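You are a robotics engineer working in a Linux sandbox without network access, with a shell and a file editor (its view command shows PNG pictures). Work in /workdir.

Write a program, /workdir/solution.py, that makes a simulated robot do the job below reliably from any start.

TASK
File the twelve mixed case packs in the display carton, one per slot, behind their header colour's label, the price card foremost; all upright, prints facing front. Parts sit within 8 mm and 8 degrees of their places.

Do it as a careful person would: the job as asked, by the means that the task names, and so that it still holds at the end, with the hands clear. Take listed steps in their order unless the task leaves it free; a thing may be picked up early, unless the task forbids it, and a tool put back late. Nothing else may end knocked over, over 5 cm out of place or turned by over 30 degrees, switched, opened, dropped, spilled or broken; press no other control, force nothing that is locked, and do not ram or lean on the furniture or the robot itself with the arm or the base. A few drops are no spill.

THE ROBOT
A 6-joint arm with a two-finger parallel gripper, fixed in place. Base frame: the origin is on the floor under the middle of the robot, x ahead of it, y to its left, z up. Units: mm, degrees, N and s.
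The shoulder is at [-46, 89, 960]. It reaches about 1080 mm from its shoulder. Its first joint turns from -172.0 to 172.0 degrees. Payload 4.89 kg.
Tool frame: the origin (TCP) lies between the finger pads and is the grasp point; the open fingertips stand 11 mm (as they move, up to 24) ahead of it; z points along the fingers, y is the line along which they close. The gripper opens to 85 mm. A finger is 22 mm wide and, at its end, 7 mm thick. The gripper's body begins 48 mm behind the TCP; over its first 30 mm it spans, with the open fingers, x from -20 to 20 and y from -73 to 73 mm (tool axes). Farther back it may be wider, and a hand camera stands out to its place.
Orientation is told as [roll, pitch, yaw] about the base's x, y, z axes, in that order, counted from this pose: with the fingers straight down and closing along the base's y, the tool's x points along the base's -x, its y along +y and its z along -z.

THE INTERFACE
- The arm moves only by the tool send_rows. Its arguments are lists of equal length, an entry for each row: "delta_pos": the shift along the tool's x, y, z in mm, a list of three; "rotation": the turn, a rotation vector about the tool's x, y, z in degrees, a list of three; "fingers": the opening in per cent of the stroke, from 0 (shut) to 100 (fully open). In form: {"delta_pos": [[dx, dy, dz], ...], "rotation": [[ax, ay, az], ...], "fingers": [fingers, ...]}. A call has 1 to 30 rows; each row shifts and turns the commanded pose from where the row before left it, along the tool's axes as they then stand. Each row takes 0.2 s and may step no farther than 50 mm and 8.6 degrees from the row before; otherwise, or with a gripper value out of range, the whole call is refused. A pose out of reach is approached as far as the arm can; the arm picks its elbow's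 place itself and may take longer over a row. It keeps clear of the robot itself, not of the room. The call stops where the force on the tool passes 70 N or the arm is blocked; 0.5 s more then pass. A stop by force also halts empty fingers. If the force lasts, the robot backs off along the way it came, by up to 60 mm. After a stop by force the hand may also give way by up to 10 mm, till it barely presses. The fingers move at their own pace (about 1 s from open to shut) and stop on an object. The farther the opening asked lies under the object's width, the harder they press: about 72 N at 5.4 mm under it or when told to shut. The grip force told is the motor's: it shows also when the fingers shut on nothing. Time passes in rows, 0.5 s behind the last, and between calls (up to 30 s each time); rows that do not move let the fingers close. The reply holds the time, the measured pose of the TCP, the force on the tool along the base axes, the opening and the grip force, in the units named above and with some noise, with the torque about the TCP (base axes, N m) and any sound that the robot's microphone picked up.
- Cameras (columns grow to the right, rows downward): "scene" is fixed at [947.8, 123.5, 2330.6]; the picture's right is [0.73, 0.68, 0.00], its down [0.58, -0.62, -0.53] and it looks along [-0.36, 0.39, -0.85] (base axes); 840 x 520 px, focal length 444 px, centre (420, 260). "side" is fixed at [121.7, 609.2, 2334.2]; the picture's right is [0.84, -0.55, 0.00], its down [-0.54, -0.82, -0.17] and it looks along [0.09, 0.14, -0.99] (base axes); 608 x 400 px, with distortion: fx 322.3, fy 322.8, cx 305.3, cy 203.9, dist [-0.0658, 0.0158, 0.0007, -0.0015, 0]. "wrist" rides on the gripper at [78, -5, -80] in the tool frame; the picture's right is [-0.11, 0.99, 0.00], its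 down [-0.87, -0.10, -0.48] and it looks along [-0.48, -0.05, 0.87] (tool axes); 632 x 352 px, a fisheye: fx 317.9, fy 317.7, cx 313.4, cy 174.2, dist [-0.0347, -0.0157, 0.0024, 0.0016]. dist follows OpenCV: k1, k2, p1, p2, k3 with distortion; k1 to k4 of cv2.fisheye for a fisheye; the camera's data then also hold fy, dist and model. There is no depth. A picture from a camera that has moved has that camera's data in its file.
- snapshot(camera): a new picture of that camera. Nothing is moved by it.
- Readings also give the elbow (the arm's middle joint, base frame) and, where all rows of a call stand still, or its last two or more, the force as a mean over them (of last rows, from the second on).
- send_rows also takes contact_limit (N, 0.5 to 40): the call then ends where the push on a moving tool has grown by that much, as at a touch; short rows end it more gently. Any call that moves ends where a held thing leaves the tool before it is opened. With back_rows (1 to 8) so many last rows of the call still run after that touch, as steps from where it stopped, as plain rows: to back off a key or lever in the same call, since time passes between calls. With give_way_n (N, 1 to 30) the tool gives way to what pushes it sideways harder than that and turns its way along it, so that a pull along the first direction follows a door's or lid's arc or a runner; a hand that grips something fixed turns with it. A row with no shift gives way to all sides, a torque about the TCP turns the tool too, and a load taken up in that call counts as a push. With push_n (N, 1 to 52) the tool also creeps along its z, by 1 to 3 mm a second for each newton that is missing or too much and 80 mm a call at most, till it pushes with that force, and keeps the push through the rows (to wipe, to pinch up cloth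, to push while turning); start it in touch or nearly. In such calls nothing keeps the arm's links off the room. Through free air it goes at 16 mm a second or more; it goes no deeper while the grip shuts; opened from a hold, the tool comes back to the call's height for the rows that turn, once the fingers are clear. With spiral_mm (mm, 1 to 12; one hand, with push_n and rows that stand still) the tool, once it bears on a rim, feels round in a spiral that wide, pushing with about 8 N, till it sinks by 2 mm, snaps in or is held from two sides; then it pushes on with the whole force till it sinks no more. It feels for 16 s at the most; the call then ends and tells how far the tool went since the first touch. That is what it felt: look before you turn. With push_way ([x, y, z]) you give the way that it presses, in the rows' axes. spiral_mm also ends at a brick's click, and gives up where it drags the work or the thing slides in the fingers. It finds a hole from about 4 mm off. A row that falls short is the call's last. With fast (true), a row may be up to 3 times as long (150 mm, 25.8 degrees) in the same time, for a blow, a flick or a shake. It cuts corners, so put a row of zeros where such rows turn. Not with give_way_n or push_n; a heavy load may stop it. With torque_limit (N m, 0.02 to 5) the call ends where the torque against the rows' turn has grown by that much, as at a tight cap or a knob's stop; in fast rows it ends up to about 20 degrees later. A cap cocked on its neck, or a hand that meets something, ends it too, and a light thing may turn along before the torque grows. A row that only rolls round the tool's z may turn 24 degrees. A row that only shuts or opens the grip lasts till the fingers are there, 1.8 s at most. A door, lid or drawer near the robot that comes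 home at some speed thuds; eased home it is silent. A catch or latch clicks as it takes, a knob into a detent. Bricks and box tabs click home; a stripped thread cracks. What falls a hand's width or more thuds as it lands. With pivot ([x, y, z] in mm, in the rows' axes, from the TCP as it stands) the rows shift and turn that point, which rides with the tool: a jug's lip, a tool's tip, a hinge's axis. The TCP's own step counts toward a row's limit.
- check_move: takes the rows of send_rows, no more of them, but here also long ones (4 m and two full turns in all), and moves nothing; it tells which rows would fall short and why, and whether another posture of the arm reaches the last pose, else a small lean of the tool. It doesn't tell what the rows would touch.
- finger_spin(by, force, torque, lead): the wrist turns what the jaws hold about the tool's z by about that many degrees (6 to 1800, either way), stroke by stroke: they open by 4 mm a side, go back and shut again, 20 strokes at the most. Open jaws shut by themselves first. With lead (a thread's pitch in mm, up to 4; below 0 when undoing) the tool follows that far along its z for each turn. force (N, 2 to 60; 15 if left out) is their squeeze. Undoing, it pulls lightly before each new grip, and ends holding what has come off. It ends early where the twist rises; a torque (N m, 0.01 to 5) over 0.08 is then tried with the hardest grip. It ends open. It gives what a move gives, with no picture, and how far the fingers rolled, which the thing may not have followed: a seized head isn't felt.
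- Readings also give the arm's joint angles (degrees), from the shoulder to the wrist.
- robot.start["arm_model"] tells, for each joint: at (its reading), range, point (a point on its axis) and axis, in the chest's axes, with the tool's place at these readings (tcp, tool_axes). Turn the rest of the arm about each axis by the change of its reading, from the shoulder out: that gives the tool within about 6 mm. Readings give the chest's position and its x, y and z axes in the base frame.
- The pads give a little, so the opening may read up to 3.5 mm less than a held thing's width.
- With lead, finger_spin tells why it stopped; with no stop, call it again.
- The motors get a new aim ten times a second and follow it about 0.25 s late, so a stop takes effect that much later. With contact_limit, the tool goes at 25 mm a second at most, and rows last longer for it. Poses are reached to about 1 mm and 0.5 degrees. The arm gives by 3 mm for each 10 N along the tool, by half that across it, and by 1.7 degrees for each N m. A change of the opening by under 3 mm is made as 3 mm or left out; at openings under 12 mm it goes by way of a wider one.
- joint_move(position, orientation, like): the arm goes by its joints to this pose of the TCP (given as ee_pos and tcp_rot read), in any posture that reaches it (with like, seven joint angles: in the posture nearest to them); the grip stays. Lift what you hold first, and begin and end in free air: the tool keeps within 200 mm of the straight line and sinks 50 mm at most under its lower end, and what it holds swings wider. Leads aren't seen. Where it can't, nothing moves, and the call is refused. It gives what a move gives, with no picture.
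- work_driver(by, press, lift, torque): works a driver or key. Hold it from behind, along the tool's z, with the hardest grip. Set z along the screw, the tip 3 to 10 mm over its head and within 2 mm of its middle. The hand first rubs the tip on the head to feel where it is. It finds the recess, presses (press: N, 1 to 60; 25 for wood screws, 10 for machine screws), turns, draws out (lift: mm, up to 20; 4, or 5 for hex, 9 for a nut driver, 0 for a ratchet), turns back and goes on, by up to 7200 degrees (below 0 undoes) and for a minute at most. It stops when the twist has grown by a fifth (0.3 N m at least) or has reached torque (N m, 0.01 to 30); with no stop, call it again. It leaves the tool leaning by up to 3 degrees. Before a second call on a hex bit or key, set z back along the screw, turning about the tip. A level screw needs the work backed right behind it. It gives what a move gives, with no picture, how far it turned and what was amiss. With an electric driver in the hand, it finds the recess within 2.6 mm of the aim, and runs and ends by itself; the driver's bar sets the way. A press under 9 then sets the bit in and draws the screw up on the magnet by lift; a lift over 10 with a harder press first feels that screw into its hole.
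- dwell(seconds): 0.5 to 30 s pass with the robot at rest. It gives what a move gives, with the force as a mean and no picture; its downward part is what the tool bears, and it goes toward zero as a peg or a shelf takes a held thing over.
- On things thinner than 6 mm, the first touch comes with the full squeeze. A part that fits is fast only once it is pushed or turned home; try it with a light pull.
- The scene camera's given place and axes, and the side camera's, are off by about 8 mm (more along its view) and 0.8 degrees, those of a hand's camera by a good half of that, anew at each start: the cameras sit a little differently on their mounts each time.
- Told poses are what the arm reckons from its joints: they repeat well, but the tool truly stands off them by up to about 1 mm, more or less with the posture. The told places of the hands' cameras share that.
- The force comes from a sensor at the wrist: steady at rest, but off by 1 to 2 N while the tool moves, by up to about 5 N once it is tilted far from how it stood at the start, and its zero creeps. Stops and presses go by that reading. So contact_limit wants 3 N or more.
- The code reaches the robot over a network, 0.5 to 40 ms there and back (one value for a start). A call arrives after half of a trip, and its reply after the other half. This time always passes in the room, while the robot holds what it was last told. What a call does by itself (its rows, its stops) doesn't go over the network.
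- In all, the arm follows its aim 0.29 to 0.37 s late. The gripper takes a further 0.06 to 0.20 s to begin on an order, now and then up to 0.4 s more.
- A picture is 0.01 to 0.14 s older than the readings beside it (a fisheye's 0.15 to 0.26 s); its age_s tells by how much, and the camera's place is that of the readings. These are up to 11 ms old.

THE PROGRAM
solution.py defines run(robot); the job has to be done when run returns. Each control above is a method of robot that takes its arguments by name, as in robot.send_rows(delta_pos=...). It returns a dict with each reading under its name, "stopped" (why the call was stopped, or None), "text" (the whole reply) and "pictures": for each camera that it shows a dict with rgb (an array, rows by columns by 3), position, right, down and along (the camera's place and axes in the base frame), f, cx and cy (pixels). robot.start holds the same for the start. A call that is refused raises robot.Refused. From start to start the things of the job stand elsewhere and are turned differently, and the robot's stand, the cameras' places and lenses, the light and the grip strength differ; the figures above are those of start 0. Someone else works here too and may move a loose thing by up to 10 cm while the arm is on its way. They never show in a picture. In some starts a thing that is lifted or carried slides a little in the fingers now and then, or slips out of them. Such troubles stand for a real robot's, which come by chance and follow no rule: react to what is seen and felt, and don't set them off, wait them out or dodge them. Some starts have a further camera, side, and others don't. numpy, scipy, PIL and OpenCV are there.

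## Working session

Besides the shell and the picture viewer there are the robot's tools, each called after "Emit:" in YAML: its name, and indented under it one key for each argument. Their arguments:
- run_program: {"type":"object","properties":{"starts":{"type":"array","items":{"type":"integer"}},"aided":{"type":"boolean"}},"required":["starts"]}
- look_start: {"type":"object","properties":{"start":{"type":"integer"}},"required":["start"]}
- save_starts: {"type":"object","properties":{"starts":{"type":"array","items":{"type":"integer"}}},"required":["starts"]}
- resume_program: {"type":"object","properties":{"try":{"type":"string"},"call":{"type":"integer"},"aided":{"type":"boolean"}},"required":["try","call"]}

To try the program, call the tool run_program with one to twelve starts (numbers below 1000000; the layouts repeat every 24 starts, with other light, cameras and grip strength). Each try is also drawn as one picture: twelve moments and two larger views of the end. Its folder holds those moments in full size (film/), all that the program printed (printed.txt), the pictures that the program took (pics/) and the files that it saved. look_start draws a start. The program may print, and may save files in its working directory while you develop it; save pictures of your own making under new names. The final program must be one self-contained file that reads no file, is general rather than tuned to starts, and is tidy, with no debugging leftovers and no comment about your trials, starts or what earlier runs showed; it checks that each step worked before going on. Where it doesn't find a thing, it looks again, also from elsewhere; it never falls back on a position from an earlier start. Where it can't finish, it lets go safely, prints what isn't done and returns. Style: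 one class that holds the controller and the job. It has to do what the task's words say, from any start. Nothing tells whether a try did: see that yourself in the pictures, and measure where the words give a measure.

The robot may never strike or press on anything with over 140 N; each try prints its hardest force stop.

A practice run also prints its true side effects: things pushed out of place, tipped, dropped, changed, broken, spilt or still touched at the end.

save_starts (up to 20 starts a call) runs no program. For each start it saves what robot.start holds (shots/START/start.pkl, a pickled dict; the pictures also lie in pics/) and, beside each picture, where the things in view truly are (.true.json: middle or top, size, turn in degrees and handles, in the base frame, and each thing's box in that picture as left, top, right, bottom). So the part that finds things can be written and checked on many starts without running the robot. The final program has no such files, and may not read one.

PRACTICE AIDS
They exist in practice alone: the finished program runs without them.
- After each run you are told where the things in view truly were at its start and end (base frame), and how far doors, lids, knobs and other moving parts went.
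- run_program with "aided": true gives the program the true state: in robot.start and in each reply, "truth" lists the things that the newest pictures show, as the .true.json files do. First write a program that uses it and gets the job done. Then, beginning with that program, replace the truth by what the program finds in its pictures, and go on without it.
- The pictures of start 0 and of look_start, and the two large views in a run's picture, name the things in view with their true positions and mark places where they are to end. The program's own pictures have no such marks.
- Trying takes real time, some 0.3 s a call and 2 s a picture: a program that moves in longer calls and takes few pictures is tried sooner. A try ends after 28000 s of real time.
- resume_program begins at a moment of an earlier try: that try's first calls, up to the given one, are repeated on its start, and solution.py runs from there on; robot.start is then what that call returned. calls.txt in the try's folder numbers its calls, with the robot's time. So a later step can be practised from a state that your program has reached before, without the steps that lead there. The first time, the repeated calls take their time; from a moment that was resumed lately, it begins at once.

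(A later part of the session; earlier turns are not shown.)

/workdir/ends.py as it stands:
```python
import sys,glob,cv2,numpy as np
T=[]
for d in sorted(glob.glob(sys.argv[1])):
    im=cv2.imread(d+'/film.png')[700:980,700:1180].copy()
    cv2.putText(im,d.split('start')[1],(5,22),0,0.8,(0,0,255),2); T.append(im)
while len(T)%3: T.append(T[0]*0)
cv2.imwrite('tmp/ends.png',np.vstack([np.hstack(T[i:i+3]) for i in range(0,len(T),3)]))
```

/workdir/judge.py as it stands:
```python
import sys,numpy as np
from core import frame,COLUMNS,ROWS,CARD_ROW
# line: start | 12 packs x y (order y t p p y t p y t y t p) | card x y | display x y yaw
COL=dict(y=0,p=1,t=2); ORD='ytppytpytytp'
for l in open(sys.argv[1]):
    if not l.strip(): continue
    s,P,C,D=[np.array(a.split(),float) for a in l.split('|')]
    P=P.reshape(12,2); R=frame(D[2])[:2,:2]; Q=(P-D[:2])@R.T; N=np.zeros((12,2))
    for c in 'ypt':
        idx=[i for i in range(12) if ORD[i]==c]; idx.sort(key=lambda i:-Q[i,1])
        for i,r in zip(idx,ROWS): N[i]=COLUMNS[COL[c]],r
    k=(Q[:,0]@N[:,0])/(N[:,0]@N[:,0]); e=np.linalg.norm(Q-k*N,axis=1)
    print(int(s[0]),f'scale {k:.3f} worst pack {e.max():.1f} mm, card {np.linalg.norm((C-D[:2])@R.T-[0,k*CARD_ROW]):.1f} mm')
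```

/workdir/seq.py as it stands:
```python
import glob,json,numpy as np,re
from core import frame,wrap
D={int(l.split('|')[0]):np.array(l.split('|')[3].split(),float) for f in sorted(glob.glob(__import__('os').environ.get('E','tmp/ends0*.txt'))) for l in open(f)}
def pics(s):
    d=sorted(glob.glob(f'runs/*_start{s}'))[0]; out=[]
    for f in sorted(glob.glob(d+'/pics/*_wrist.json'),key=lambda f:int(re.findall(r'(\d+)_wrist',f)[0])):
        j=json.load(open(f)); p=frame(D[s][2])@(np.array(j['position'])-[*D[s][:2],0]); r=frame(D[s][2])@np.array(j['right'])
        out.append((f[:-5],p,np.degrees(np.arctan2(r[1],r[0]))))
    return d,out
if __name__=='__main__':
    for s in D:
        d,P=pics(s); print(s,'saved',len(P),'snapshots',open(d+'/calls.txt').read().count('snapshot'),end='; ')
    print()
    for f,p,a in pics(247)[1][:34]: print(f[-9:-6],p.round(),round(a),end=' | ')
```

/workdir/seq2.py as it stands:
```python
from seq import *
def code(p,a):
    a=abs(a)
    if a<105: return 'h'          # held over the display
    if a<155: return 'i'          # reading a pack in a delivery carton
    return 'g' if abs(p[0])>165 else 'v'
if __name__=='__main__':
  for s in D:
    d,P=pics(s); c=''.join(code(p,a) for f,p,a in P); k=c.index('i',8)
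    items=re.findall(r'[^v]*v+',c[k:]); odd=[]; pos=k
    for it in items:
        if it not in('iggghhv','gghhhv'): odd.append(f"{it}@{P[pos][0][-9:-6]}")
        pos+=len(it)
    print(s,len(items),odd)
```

```bash
cd /workdir && cmp solution.py good_v6.py && echo same && cat > tmp/ends062.txt <<'EOF'
960000|375 568 550 440 444 478 464 509 395 600 573 472 484 535 359 547 589 492 413 626 532 417 499 557|429 461|468 514 -36
960026|468 586 554 389 490 469 559 527 422 544 603 430 540 509 489 605 625 450 446 565 580 410 512 488|471 451|518 492 -49
960052|622 528 760 357 663 420 688 439 646 543 786 378 744 483 676 568 811 398 597 507 736 338 713 459|646 405|697 446 -51
960078|488 639 636 484 608 602 584 582 517 666 615 463 561 560 535 686 658 504 463 619 680 524 538 542|521 524|569 568 -48
960104|433 593 645 511 580 603 522 529 457 621 665 534 563 580 474 642 604 459 496 669 625 487 541 555|504 507|545 558 -39
960130|518 405 665 229 616 340 642 361 544 427 719 276 667 383 575 452 694 253 593 469 740 293 594 321|570 301|625 346 -50
960156|504 582 641 391 565 470 549 441 489 554 671 443 597 531 455 493 691 479 470 519 656 416 582 503|537 421|568 478 -29
960182|368 652 575 532 460 582 505 617 421 690 549 515 486 601 446 708 518 492 395 670 498 476 434 563|410 547|463 586 -54
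960208|498 549 581 360 549 462 601 493 470 530 608 379 528 448 523 566 658 414 544 577 626 392 574 477|506 434|557 467 -57
960234|434 604 587 469 498 518 513 541 416 578 566 439 529 566 397 549 601 495 450 630 618 520 480 494|469 476|503 527 -33
960260|486 582 638 403 573 505 601 536 509 609 664 432 617 557 536 641 704 479 462 560 686 459 548 480|533 461|580 514 -42
960286|459 655 603 499 529 578 460 511 413 612 580 479 486 535 431 630 532 432 391 590 554 454 503 553|442 494|489 539 -47
EOF
python3 judge.py tmp/ends062.txt; E=tmp/ends062.txt python3 seq2.py; python3 ends.py 'runs/062_*'
```

```text
same
960000 scale 1.011 worst pack 4.0 mm, card 1.0 mm
960026 scale 0.950 worst pack 5.7 mm, card 0.4 mm
960052 scale 1.009 worst pack 4.5 mm, card 1.2 mm
960078 scale 1.000 worst pack 4.5 mm, card 1.1 mm
960104 scale 1.000 worst pack 4.9 mm, card 0.6 mm
960130 scale 1.060 worst pack 5.1 mm, card 1.4 mm
960156 scale 0.985 worst pack 5.9 mm, card 0.5 mm
960182 scale 1.007 worst pack 4.5 mm, card 0.8 mm
960208 scale 0.933 worst pack 4.9 mm, card 0.9 mm
960234 scale 0.931 worst pack 5.8 mm, card 0.8 mm
960260 scale 1.081 worst pack 5.1 mm, card 0.7 mm
960286 scale 0.981 worst pack 3.5 mm, card 0.9 mm
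960000 13 []
960026 13 ['igggiiggghhhhgghhhhvv@203', 'hhhhvv@375']
960052 13 []
960078 13 []
960104 13 ['iggghhhv@116', 'iggghhhv@183', 'iggghhhv@451']
960130 13 ['iggghhhhhhhhv@295']
960156 13 ['iggghhhhhhhhhv@414']
960182 13 []
960208 13 ['iggghhhhv@309', 'iggiiggghhhhv@524']
960234 14 ['iiiiiggv@039', 'giggghhhhv@073', 'giiihhv@365', 'giiihhhhv@418', 'giiihhv@507', 'giiihhv@552', 'giiihhv@599', 'giiihhv@645', 'iggghhhhv@752']
960260 13 []
960286 13 ['ggihhv@270']
```

```bash
cd /workdir && wc solution.py && cat judge.py && sed -n 1,400p solution.py
```

```text
  943  5244 46434 solution.py
import sys,numpy as np
from core import frame,COLUMNS,ROWS,CARD_ROW
# line: start | 12 packs x y (order y t p p y t p y t y t p) | card x y | display x y yaw
COL=dict(y=0,p=1,t=2); ORD='ytppytpytytp'
for l in open(sys.argv[1]):
    if not l.strip(): continue
    s,P,C,D=[np.array(a.split(),float) for a in l.split('|')]
    P=P.reshape(12,2); R=frame(D[2])[:2,:2]; Q=(P-D[:2])@R.T; N=np.zeros((12,2))
    for c in 'ypt':
        idx=[i for i in range(12) if ORD[i]==c]; idx.sort(key=lambda i:-Q[i,1])
        for i,r in zip(idx,ROWS): N[i]=COLUMNS[COL[c]],r
    k=(Q[:,0]@N[:,0])/(N[:,0]@N[:,0]); e=np.linalg.norm(Q-k*N,axis=1)
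    print(int(s[0]),f'scale {k:.3f} worst pack {e.max():.1f} mm, card {np.linalg.norm((C-D[:2])@R.T-[0,k*CARD_ROW]):.1f} mm')
"""Files twelve case packs and the price card in the display carton.

The cartons are loose, so the hand camera measures them anew before every grasp and every
insertion, by fitting a model of their edges to the picture. A carton's frame has its origin
on the counter under its middle, x to the right as seen from its front, and y to its back.
Lengths of the goods are nominal: they are multiplied by the scale that the survey measures.
A tool pose is [x, y, z, yaw, lean, tilt]: lean is across the pads, tilt is along them.
"""
from itertools import product
from types import SimpleNamespace

import cv2
import numpy as np
from scipy.optimize import least_squares
from scipy.spatial.transform import Rotation

UP = np.array([0.0, 0.0, 1.0])
FINGERS_DOWN = np.diag([-1.0, 1.0, -1.0])
STROKE, AJAR = 85.0, 13.0
FINGERTIP, GRIP_DEPTH = 23.5, 36.0
REACH_MARGIN = 10.0
GOOD_FIT, CLEAR_FIT = 0.5, 0.7
OVERVIEWS = ((0, 580), (-25, 580), (25, 580), (0, 680), (-55, 520), (55, 520))

FLOOR, RIB_TOP, WALL_TOP, POCKET_TOP = 5.0, 53.0, 57.0, 32.0
PACK = np.array([101.5, 12.0, 234.0])
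CARD = np.array([199.0, 3.0, 90.0])
MOUTH, DRAWN_OUT, HOVER = 52.0, 64.0, 94.0
HEADER = (198.0, 226.0)
COLUMNS = (-108.0, 0.0, 108.0)
ROWS = (55.5, 23.5, -8.5, -40.5)
CARD_ROW = -66.0
DELIVERY_SLOTS = (-85.0, -51.0, -17.0, 17.0, 51.0, 85.0)
DELIVERY_ROW, POCKET_ROW = 17.3, -66.3
HUES = {"yellow": (46.0, 66.0), "teal": (172.0, 204.0), "pink": (294.0, 336.0)}


def frame(yaw):
    """Rows: the x, y and z axes of an upright frame turned by yaw."""
    c, s = np.cos(np.radians(yaw)), np.sin(np.radians(yaw))
    return np.array([[c, s, 0.0], [-s, c, 0.0], [0.0, 0.0, 1.0]])


def wrap(angle):
    return (angle + 180.0) % 360.0 - 180.0


def same_place(one, other):
    return np.abs(one - other).max() < 5.0


def tool_axes(pose):
    """Columns: the tool's axes in the base frame."""
    turn = Rotation.from_euler("ZXY", [pose[3], pose[4], -pose[5]], degrees=True)
    return turn.as_matrix() @ FINGERS_DOWN


def pose_of(reading, near):
    """A reply's pose. Of the equivalent yaws the one by near counts: the wrist stays unwound."""
    turn = Rotation.from_euler("xyz", reading["tcp_rot"], degrees=True)
    yaw, lean, tilt = turn.as_euler("ZXY", degrees=True)
    return np.array([*reading["ee_pos"], near + wrap(yaw - near), lean, -tilt])


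def lattice(xs, ys, zs):
    return np.stack(np.meshgrid(xs, ys, zs, indexing="ij"), -1).reshape(-1, 3).astype(float)


def edge_points(strips):
    """Samples the edges of cardboard strips, given as (axis across, from, to, height, spans).

    Returns the points, the directions towards their strips' bright tops, and which strips are thin.
    """
    points, inward, thin = [], [], []
    for axis, low, high, z, spans in strips:
        for offset, sign in ((low, 1.0), (high, -1.0)):
            for start, end in spans if offset is not None else ():
                count = max(1, round((end - start) / (7.0 if axis else 4.0)))
                for along in start + (np.arange(count) + 0.5) * (end - start) / count:
                    points.append([along, offset, z] if axis else [offset, along, z])
                    inward.append(sign * np.eye(3)[axis])
                    thin.append(int(None not in (low, high) and high - low < 4.0))
    return np.array(points), np.array(inward), np.array(thin)


def footprint(x, y):
    sides, ends = [(3.0 - y, y - 3.0)], [(3.0 - x, x - 3.0)]
    return [(0, -x, None, 0.0, sides), (0, None, x, 0.0, sides), (1, -y, None, 0.0, ends)]


def display_edges():
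    bays = [(x - 45.0, x + 45.0) for x in COLUMNS]
    gaps = [(y - 6.0, y + 6.0) for y in ROWS]
    card_gap = [(CARD_ROW - 1.0, CARD_ROW + 1.0)]
    strips = [(0, x - 1.6, x + 1.6, WALL_TOP, [(-72, 72)]) for x in (-162.5, 162.5)]
    strips += [(1, y - 1.6, y + 1.6, WALL_TOP, [(-156, 156)]) for y in (-78.6, 77.6)]
    strips += [(0, x - 1.6, x + 1.6, RIB_TOP + 2.0, gaps) for x in (-54.0, 54.0)]
    strips += [(1, y + 9.6, y + 22.4, RIB_TOP, bays) for y in ROWS[1:]]
    strips += [(1, -61.0, -50.0, RIB_TOP, bays), (1, 65.1, None, RIB_TOP, bays),
               (1, None, -70.9, RIB_TOP, [(-92, 92)]),
               (0, None, -101.2, RIB_TOP, card_gap), (0, 101.2, None, RIB_TOP, card_gap)]
    return edge_points(strips + footprint(163.8, 79.6))


def delivery_edges():
    strips = [(0, x - 1.6, x + 1.6, WALL_TOP, [(-33, 67)]) for x in (-108.0, 108.0)]
    strips += [(1, y - 1.6, y + 1.6, WALL_TOP, [(-105, 105)]) for y in (-36.9, 71.9)]
    strips += [(0, x + 9.4, x + 24.6, RIB_TOP, [(-33, 63)]) for x in DELIVERY_SLOTS[:-1]]
    strips += [(0, x - 4.6, x + 4.6, RIB_TOP, [(-33, 63)]) for x in (-99.0, 99.0)]
    strips += [(1, y - 1.7, y + 1.7, POCKET_TOP, [(-100, 100)]) for y in (-71.7, -60.9)]
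    return edge_points(strips + footprint(109.3, 73.4))


class Filer:
    """The arm's controller and the filing job."""

    def __init__(self, robot):
        self.robot = robot
        self.reading = robot.start
        self.pose = pose_of(robot.start, 0.0)
        self.opening = STROKE
        self.arm = self.arm_lengths(robot.start)
        picture = robot.start["pictures"]["wrist"]
        axes = tool_axes(self.pose)
        self.eye = (picture["position"] - self.pose[:3]) @ axes
        self.squint = np.degrees(np.arcsin(-(picture["along"] @ axes)[0]))
        self.mount_error = np.zeros(6)
        self.bloom = np.array([0.1, 0.3])
        self.scale = 1.0
        self.display = None
        self.deliveries = []
        self.held = None

    # ---------------------------------------------------------------- the arm

    @staticmethod
    def arm_lengths(start):
        model = start["arm_model"]
        point, axis = np.array(model["point"]), np.array(model["axis"])

        def link(a, b):
            return np.linalg.norm(np.cross(point[b] - point[a], axis[1]))

        hand = (np.array(model["tcp"]) - point[5]) @ axis[6]
        return SimpleNamespace(
            root=point[0] + start["chest position"], length=link(1, 3) + link(3, 4),
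            offset=(point[5] - point[0]) @ axis[1], wrist=(point[5] - point[6]) @ axis[5],
            hand=hand)

    def reaches(self, pose):
        fingers = tool_axes(pose)[:, 2]
        wrist = pose[:3] - self.arm.hand * fingers - self.arm.root
        swing = np.arctan2(wrist[1], wrist[0]) - np.arcsin(self.arm.offset / np.hypot(*wrist[:2]))
        normal = np.array([-np.sin(swing), np.cos(swing), 0.0])
        back = np.cross(normal, fingers)
        end = wrist + self.arm.wrist * back / np.linalg.norm(back) - self.arm.offset * normal
        return np.linalg.norm(end) <= self.arm.length - REACH_MARGIN

    def move(self, *poses, step=40.0, settle=3, **limits):
        """Goes through the poses in straight lines. False if the move was stopped."""
        path = [self.pose]
        for goal in poses:
            way = goal - path[-1]
            count = int(max(np.linalg.norm(way[:3]) / step, np.abs(way[3:]).sum() / 8.0)) + 1
            path += list(np.linspace(path[-1], goal, count + 1)[1:])
        path += [path[-1]] * settle
        rows = list(zip(path, path[1:]))
        return all(self.send(rows[i:i + 30], limits) for i in range(0, len(rows), 30))

    def send(self, rows, limits):
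        turns = Rotation.from_matrix([tool_axes(a).T @ tool_axes(b) for a, b in rows])
        self.reading = self.robot.send_rows(
            delta_pos=[((b - a)[:3] @ tool_axes(a)).tolist() for a, b in rows],
            rotation=turns.as_rotvec(degrees=True).tolist(),
            fingers=[100.0 * self.opening / STROKE] * len(rows), **limits)
        self.pose = pose_of(self.reading, rows[len(rows) // 2][0][3])
        return not self.reading["stopped"]

    def feel(self, *poses, step=2.0):
        """Moves slowly. False if something was touched."""
        return self.move(*poses, step=step, settle=0, contact_limit=3.0)

    def creep(self, goal, limit):
        """Moves very slowly. False if that is stopped, or if something pushes back at its end."""
        push = self.reading["wrist_force"][2]
        arrived = self.move(goal, step=0.7, settle=0, contact_limit=limit)
        return arrived and self.reading["wrist_force"][2] < push + limit

    def sink(self, goal):
        """Moves down so gently that a touch won't shift the held thing. False if it touched.

        The force is noisy at this level, so a touch counts when felt thrice at the same height.
        """
        felt, stages = [], [goal]
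        for limit in np.arange(1.3, 3.0, 0.08):
            if all(self.creep(stage, float(limit)) for stage in stages):
                return True
            felt = felt[-2:] + [self.pose[2]]
            repeated = len(felt) == 3 and np.ptp(felt) < 1.8 and np.diff(felt).max() < 0.5
            if repeated or not self.is_holding():
                break
            stages = [self.shifted(-UP * 3.0), goal]
            self.move(self.shifted(UP * 7.0), self.shifted(UP * 4.0), step=2.0, settle=0)
        return False

    def bearing(self):
        return np.degrees(np.arctan2(self.pose[1], self.pose[0]))

    def shifted(self, shift, pose=None):
        return (self.pose if pose is None else pose) + np.r_[shift, 0.0, 0.0, 0.0]

    def trim(self, pose, point=(0.0, 0.0, 0.0)):
        """Corrects what a move left over sideways, for a point given in the tool frame."""
        goal = pose[:3] + tool_axes(pose) @ point
        if np.abs(pose - self.pose)[3:].max() > 0.4:
            self.move(pose, settle=2)
        for _ in range(3):
            miss = (goal - self.pose[:3] - tool_axes(self.pose) @ point) * (1.0 - UP)
            if (np.abs(frame(pose[3]) @ miss)[:2] < [0.45, 0.9]).all():
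                break
            self.move(self.shifted(miss), settle=2)

    def set_fingers(self, opening):
        self.opening = opening
        self.move(settle=2)

    def clear_height(self):
        """The TCP's height at which the empty hand passes over standing packs."""
        return self.display.place[2] + (FLOOR + PACK[2]) * self.scale + 42.0

    def rise(self):
        goal = self.shifted(UP * (self.clear_height() - self.pose[2]))
        if goal[2] > self.pose[2] + 5.0:
            self.move(goal, step=30.0, settle=0)

    def viewpoint(self, eye, target, yaw):
        """A reachable pose over the packs, with the camera near eye and facing the target."""
        eye = np.array(eye, float)
        while True:
            sight = frame(yaw) @ (target - eye)
            tilt = np.degrees(np.arctan2(sight[0], -sight[2])) - self.squint
            pose = np.array([0.0, 0.0, 0.0, yaw, 0.0, np.clip(tilt, -25.0, 30.0)])
            pose[:3] = eye - tool_axes(pose) @ self.eye
            pose[2] = max(pose[2], self.clear_height())
            if self.reaches(pose):
                return pose
            eye[:2] *= 0.99

    # ---------------------------------------------------------------- pictures

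    @staticmethod
    def develop(picture):
        """A picture with its colour cast taken out, and its camera's data."""
        rgb = picture["rgb"].astype(np.float32) + 1.0
        sample = rgb[::3, ::3].reshape(-1, 3)
        sample = sample[(sample.min(1) > 70) & (sample.max(1) < 245)]
        gain = np.ones(3, np.float32)
        for limit in (1.4, 1.2):
            grey = sample[(sample * gain).max(1) < limit * (sample * gain).min(1)]
            if len(grey) > 200:
                gain = np.median(grey.mean(1, keepdims=True) / grey, axis=0)
        rgb = cv2.GaussianBlur(rgb * gain, (0, 0), 0.5)
        axes = Rotation.from_matrix(np.array([picture[k] for k in ("right", "down", "along")]).T)
        return SimpleNamespace(
            rgb=rgb, position=np.array(picture["position"], float), axes=axes.as_matrix(),
            focal=np.array([picture["f"], picture.get("fy", picture["f"])]),
            centre=np.array([picture["cx"], picture["cy"]]),
            fisheye=picture.get("model") == "fisheye", dist=picture.get("dist", np.zeros(5)))

    def look(self):
        """A picture from the hand camera, once the arm has come to rest."""
        for _ in range(4):
            self.reading = self.robot.dwell(seconds=0.5)
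            before, self.pose = self.pose, pose_of(self.reading, self.pose[3])
            if np.abs(self.pose - before).max() < 0.25:
                break
        view = self.develop(self.robot.snapshot(camera="wrist")["pictures"]["wrist"])
        view.hand = self.hand_boxes()
        return view

    def camera(self, view):
        """The camera's place and axes, corrected for its mount."""
        turn = cv2.Rodrigues(np.radians(self.mount_error[3:]))[0]
        return view.position + view.axes @ self.mount_error[:3], view.axes @ turn

    def project(self, view, points):
        position, axes = self.camera(view)
        ray = (points - position) @ axes
        off_axis = np.hypot(ray[..., 0], ray[..., 1]) + 1e-9
        angle = np.minimum(np.arctan2(off_axis, ray[..., 2]), 1.3)
        k = view.dist
        if view.fisheye:
            radius = angle * np.polyval([k[3], k[2], k[1], k[0], 1.0], angle ** 2)
        else:
            radius = np.tan(angle) * np.polyval([k[4], k[1], k[0], 1.0], np.tan(angle) ** 2)
        return ray[..., :2] * (radius / off_axis)[..., None] * view.focal + view.centre

    @staticmethod
    def sample(image, pixels, method=cv2.INTER_LINEAR):
        grid = pixels.reshape(len(pixels), -1, 2).astype(np.float32)
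        return cv2.remap(image, grid, None, method).reshape(pixels.shape[:-1] + image.shape[2:])

    @staticmethod
    def in_picture(view, pixels):
        size = np.array(view.rgb.shape[1::-1])
        inside = (pixels > 4).all(-1) & (pixels < size - 5).all(-1)
        if view.fisheye:
            inside &= np.linalg.norm((pixels - view.centre) / view.focal, axis=-1) < 1.0
        return inside

    @staticmethod
    def hsv(rgb):
        flat = cv2.cvtColor(np.maximum(rgb, 0.0).reshape(-1, 1, 3), cv2.COLOR_RGB2HSV)
        return np.moveaxis(flat.reshape(rgb.shape), -1, 0)

    def is_cardboard(self, rgb):
        """Brown, or so bright that the picture's clipping has bleached it."""
        hue, saturation, value = self.hsv(rgb)
        brown = (np.abs(hue - 37.0) < 16.0) & (saturation > 0.12) & (value > 25)
        bleached = (value > 232) & ((np.abs(hue - 50.0) < 25.0) | (saturation < 0.12))
        return (brown | bleached) & (saturation < 0.72)

    def has_colour(self, rgb, colour):
        hue, saturation, value = self.hsv(rgb)
        low, high = HUES[colour]
        vivid = (saturation > (0.6 if colour == "yellow" else 0.5)) & (value > 50)
        return (hue > low) & (hue < high) & vivid

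    # ---------------------------------------------------------------- cartons

    @staticmethod
    def new_carton(name, edges, place, pack_slots, card_row):
        """A carton at place [x, y, z, yaw]; its packs' slots are listed in working order."""
        carton = SimpleNamespace(name=name, edges=edges, place=np.array(place, float))
        layout = [(x, y, turn, PACK) for x, y, turn in pack_slots] + [(0.0, card_row, 0.0, CARD)]
        carton.slots = [SimpleNamespace(carton=carton, x=x, y=y, turn=turn, size=size, kind=None,
                                        full=False, checked=False, parked=False)
                        for x, y, turn, size in layout]
        *carton.packs, carton.card = carton.slots
        carton.card.kind = "card"
        return carton

    def on_carton(self, carton, points):
        return carton.place[:3] + self.scale * np.asarray(points, float) @ frame(carton.place[3])

    @staticmethod
    def slot_yaw(slot):
        return slot.carton.place[3] + slot.turn

    def in_slot(self, slot, points=(0.0, 0.0, 0.0)):
        """Places points of a thing (along, across, up from the middle of its foot) in a slot."""
        foot = self.on_carton(slot.carton, [slot.x, slot.y, FLOOR])
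        return foot + self.scale * np.asarray(points, float) @ frame(self.slot_yaw(slot))

    def slots(self):
        return [slot for carton in [self.display, *self.deliveries] for slot in carton.slots]

    def visible(self, view, points, ignore=None):
        """Which points are in the picture and hidden neither by goods nor by the fingers."""
        boxes = [(self.in_slot(slot, UP * slot.size[2] / 2), frame(self.slot_yaw(slot)),
                  self.scale * slot.size / 2 + [0.0, 0.015 * slot.size[2], 0.0])
                 for slot in self.slots() if slot.full and slot is not ignore]
        boxes += view.hand
        eye = self.camera(view)[0]
        seen = self.in_picture(view, self.project(view, points))
        for middle, axes, half in boxes:
            start, way = (points - middle) @ axes.T, (eye - points) @ axes.T + 1e-9
            near, far = (-half - start) / way, (half - start) / way
            enter, leave = np.minimum(near, far).max(1), np.maximum(near, far).min(1)
            seen &= np.maximum(enter, 0.0) >= np.minimum(leave, 1.0)
        return seen

    def visible_edges(self, view, carton):
        points, inward, _ = carton.edges
        places = self.on_carton(carton, points)
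        outside = ((places - self.camera(view)[0]) @ frame(carton.place[3]).T * inward).sum(1)
        return self.visible(view, places) & ((points[:, 2] > 0.0) | (outside > 30.0))

    def hand_boxes(self):
        """The fingers and what they hold, each as (middle, axes, half size)."""
        axes, gap = tool_axes(self.pose).T, self.reading["grip_width"] / 2
        tip = FINGERTIP - 12.5 * (2 * gap / STROKE) ** 2
        boxes = [(self.pose[:3] + np.array([0.0, side * (gap + half[1]), tip - back]) @ axes, axes,
                  np.array(half)) for side in (-1, 1)
                 for back, half in ((19.0, [12.0, 6.0, 20.0]), (65.0, [20.0, 20.0, 33.0]))]
        if self.held is not None:
            half = self.scale * self.held.size / 2
            own = self.held.axes @ axes
            boxes.append((self.pose[:3] + self.held.foot @ axes + half[2] * own[2], own, half))
        return boxes

    def match_edges(self, view, carton, width):
        """Finds the carton's edges within width pixels of where its place puts them."""
        seen = self.visible_edges(view, carton)
        if seen.sum() < 20:
            return None
        points, inward, thin = (part[seen] for part in carton.edges)
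        pixels, ahead, inside = (self.project(view, self.on_carton(carton, points + shift))
                                 for shift in (0.0, np.cross(UP, inward), inward))
        along = (ahead - pixels) / np.linalg.norm(ahead - pixels, axis=1, keepdims=True)
```

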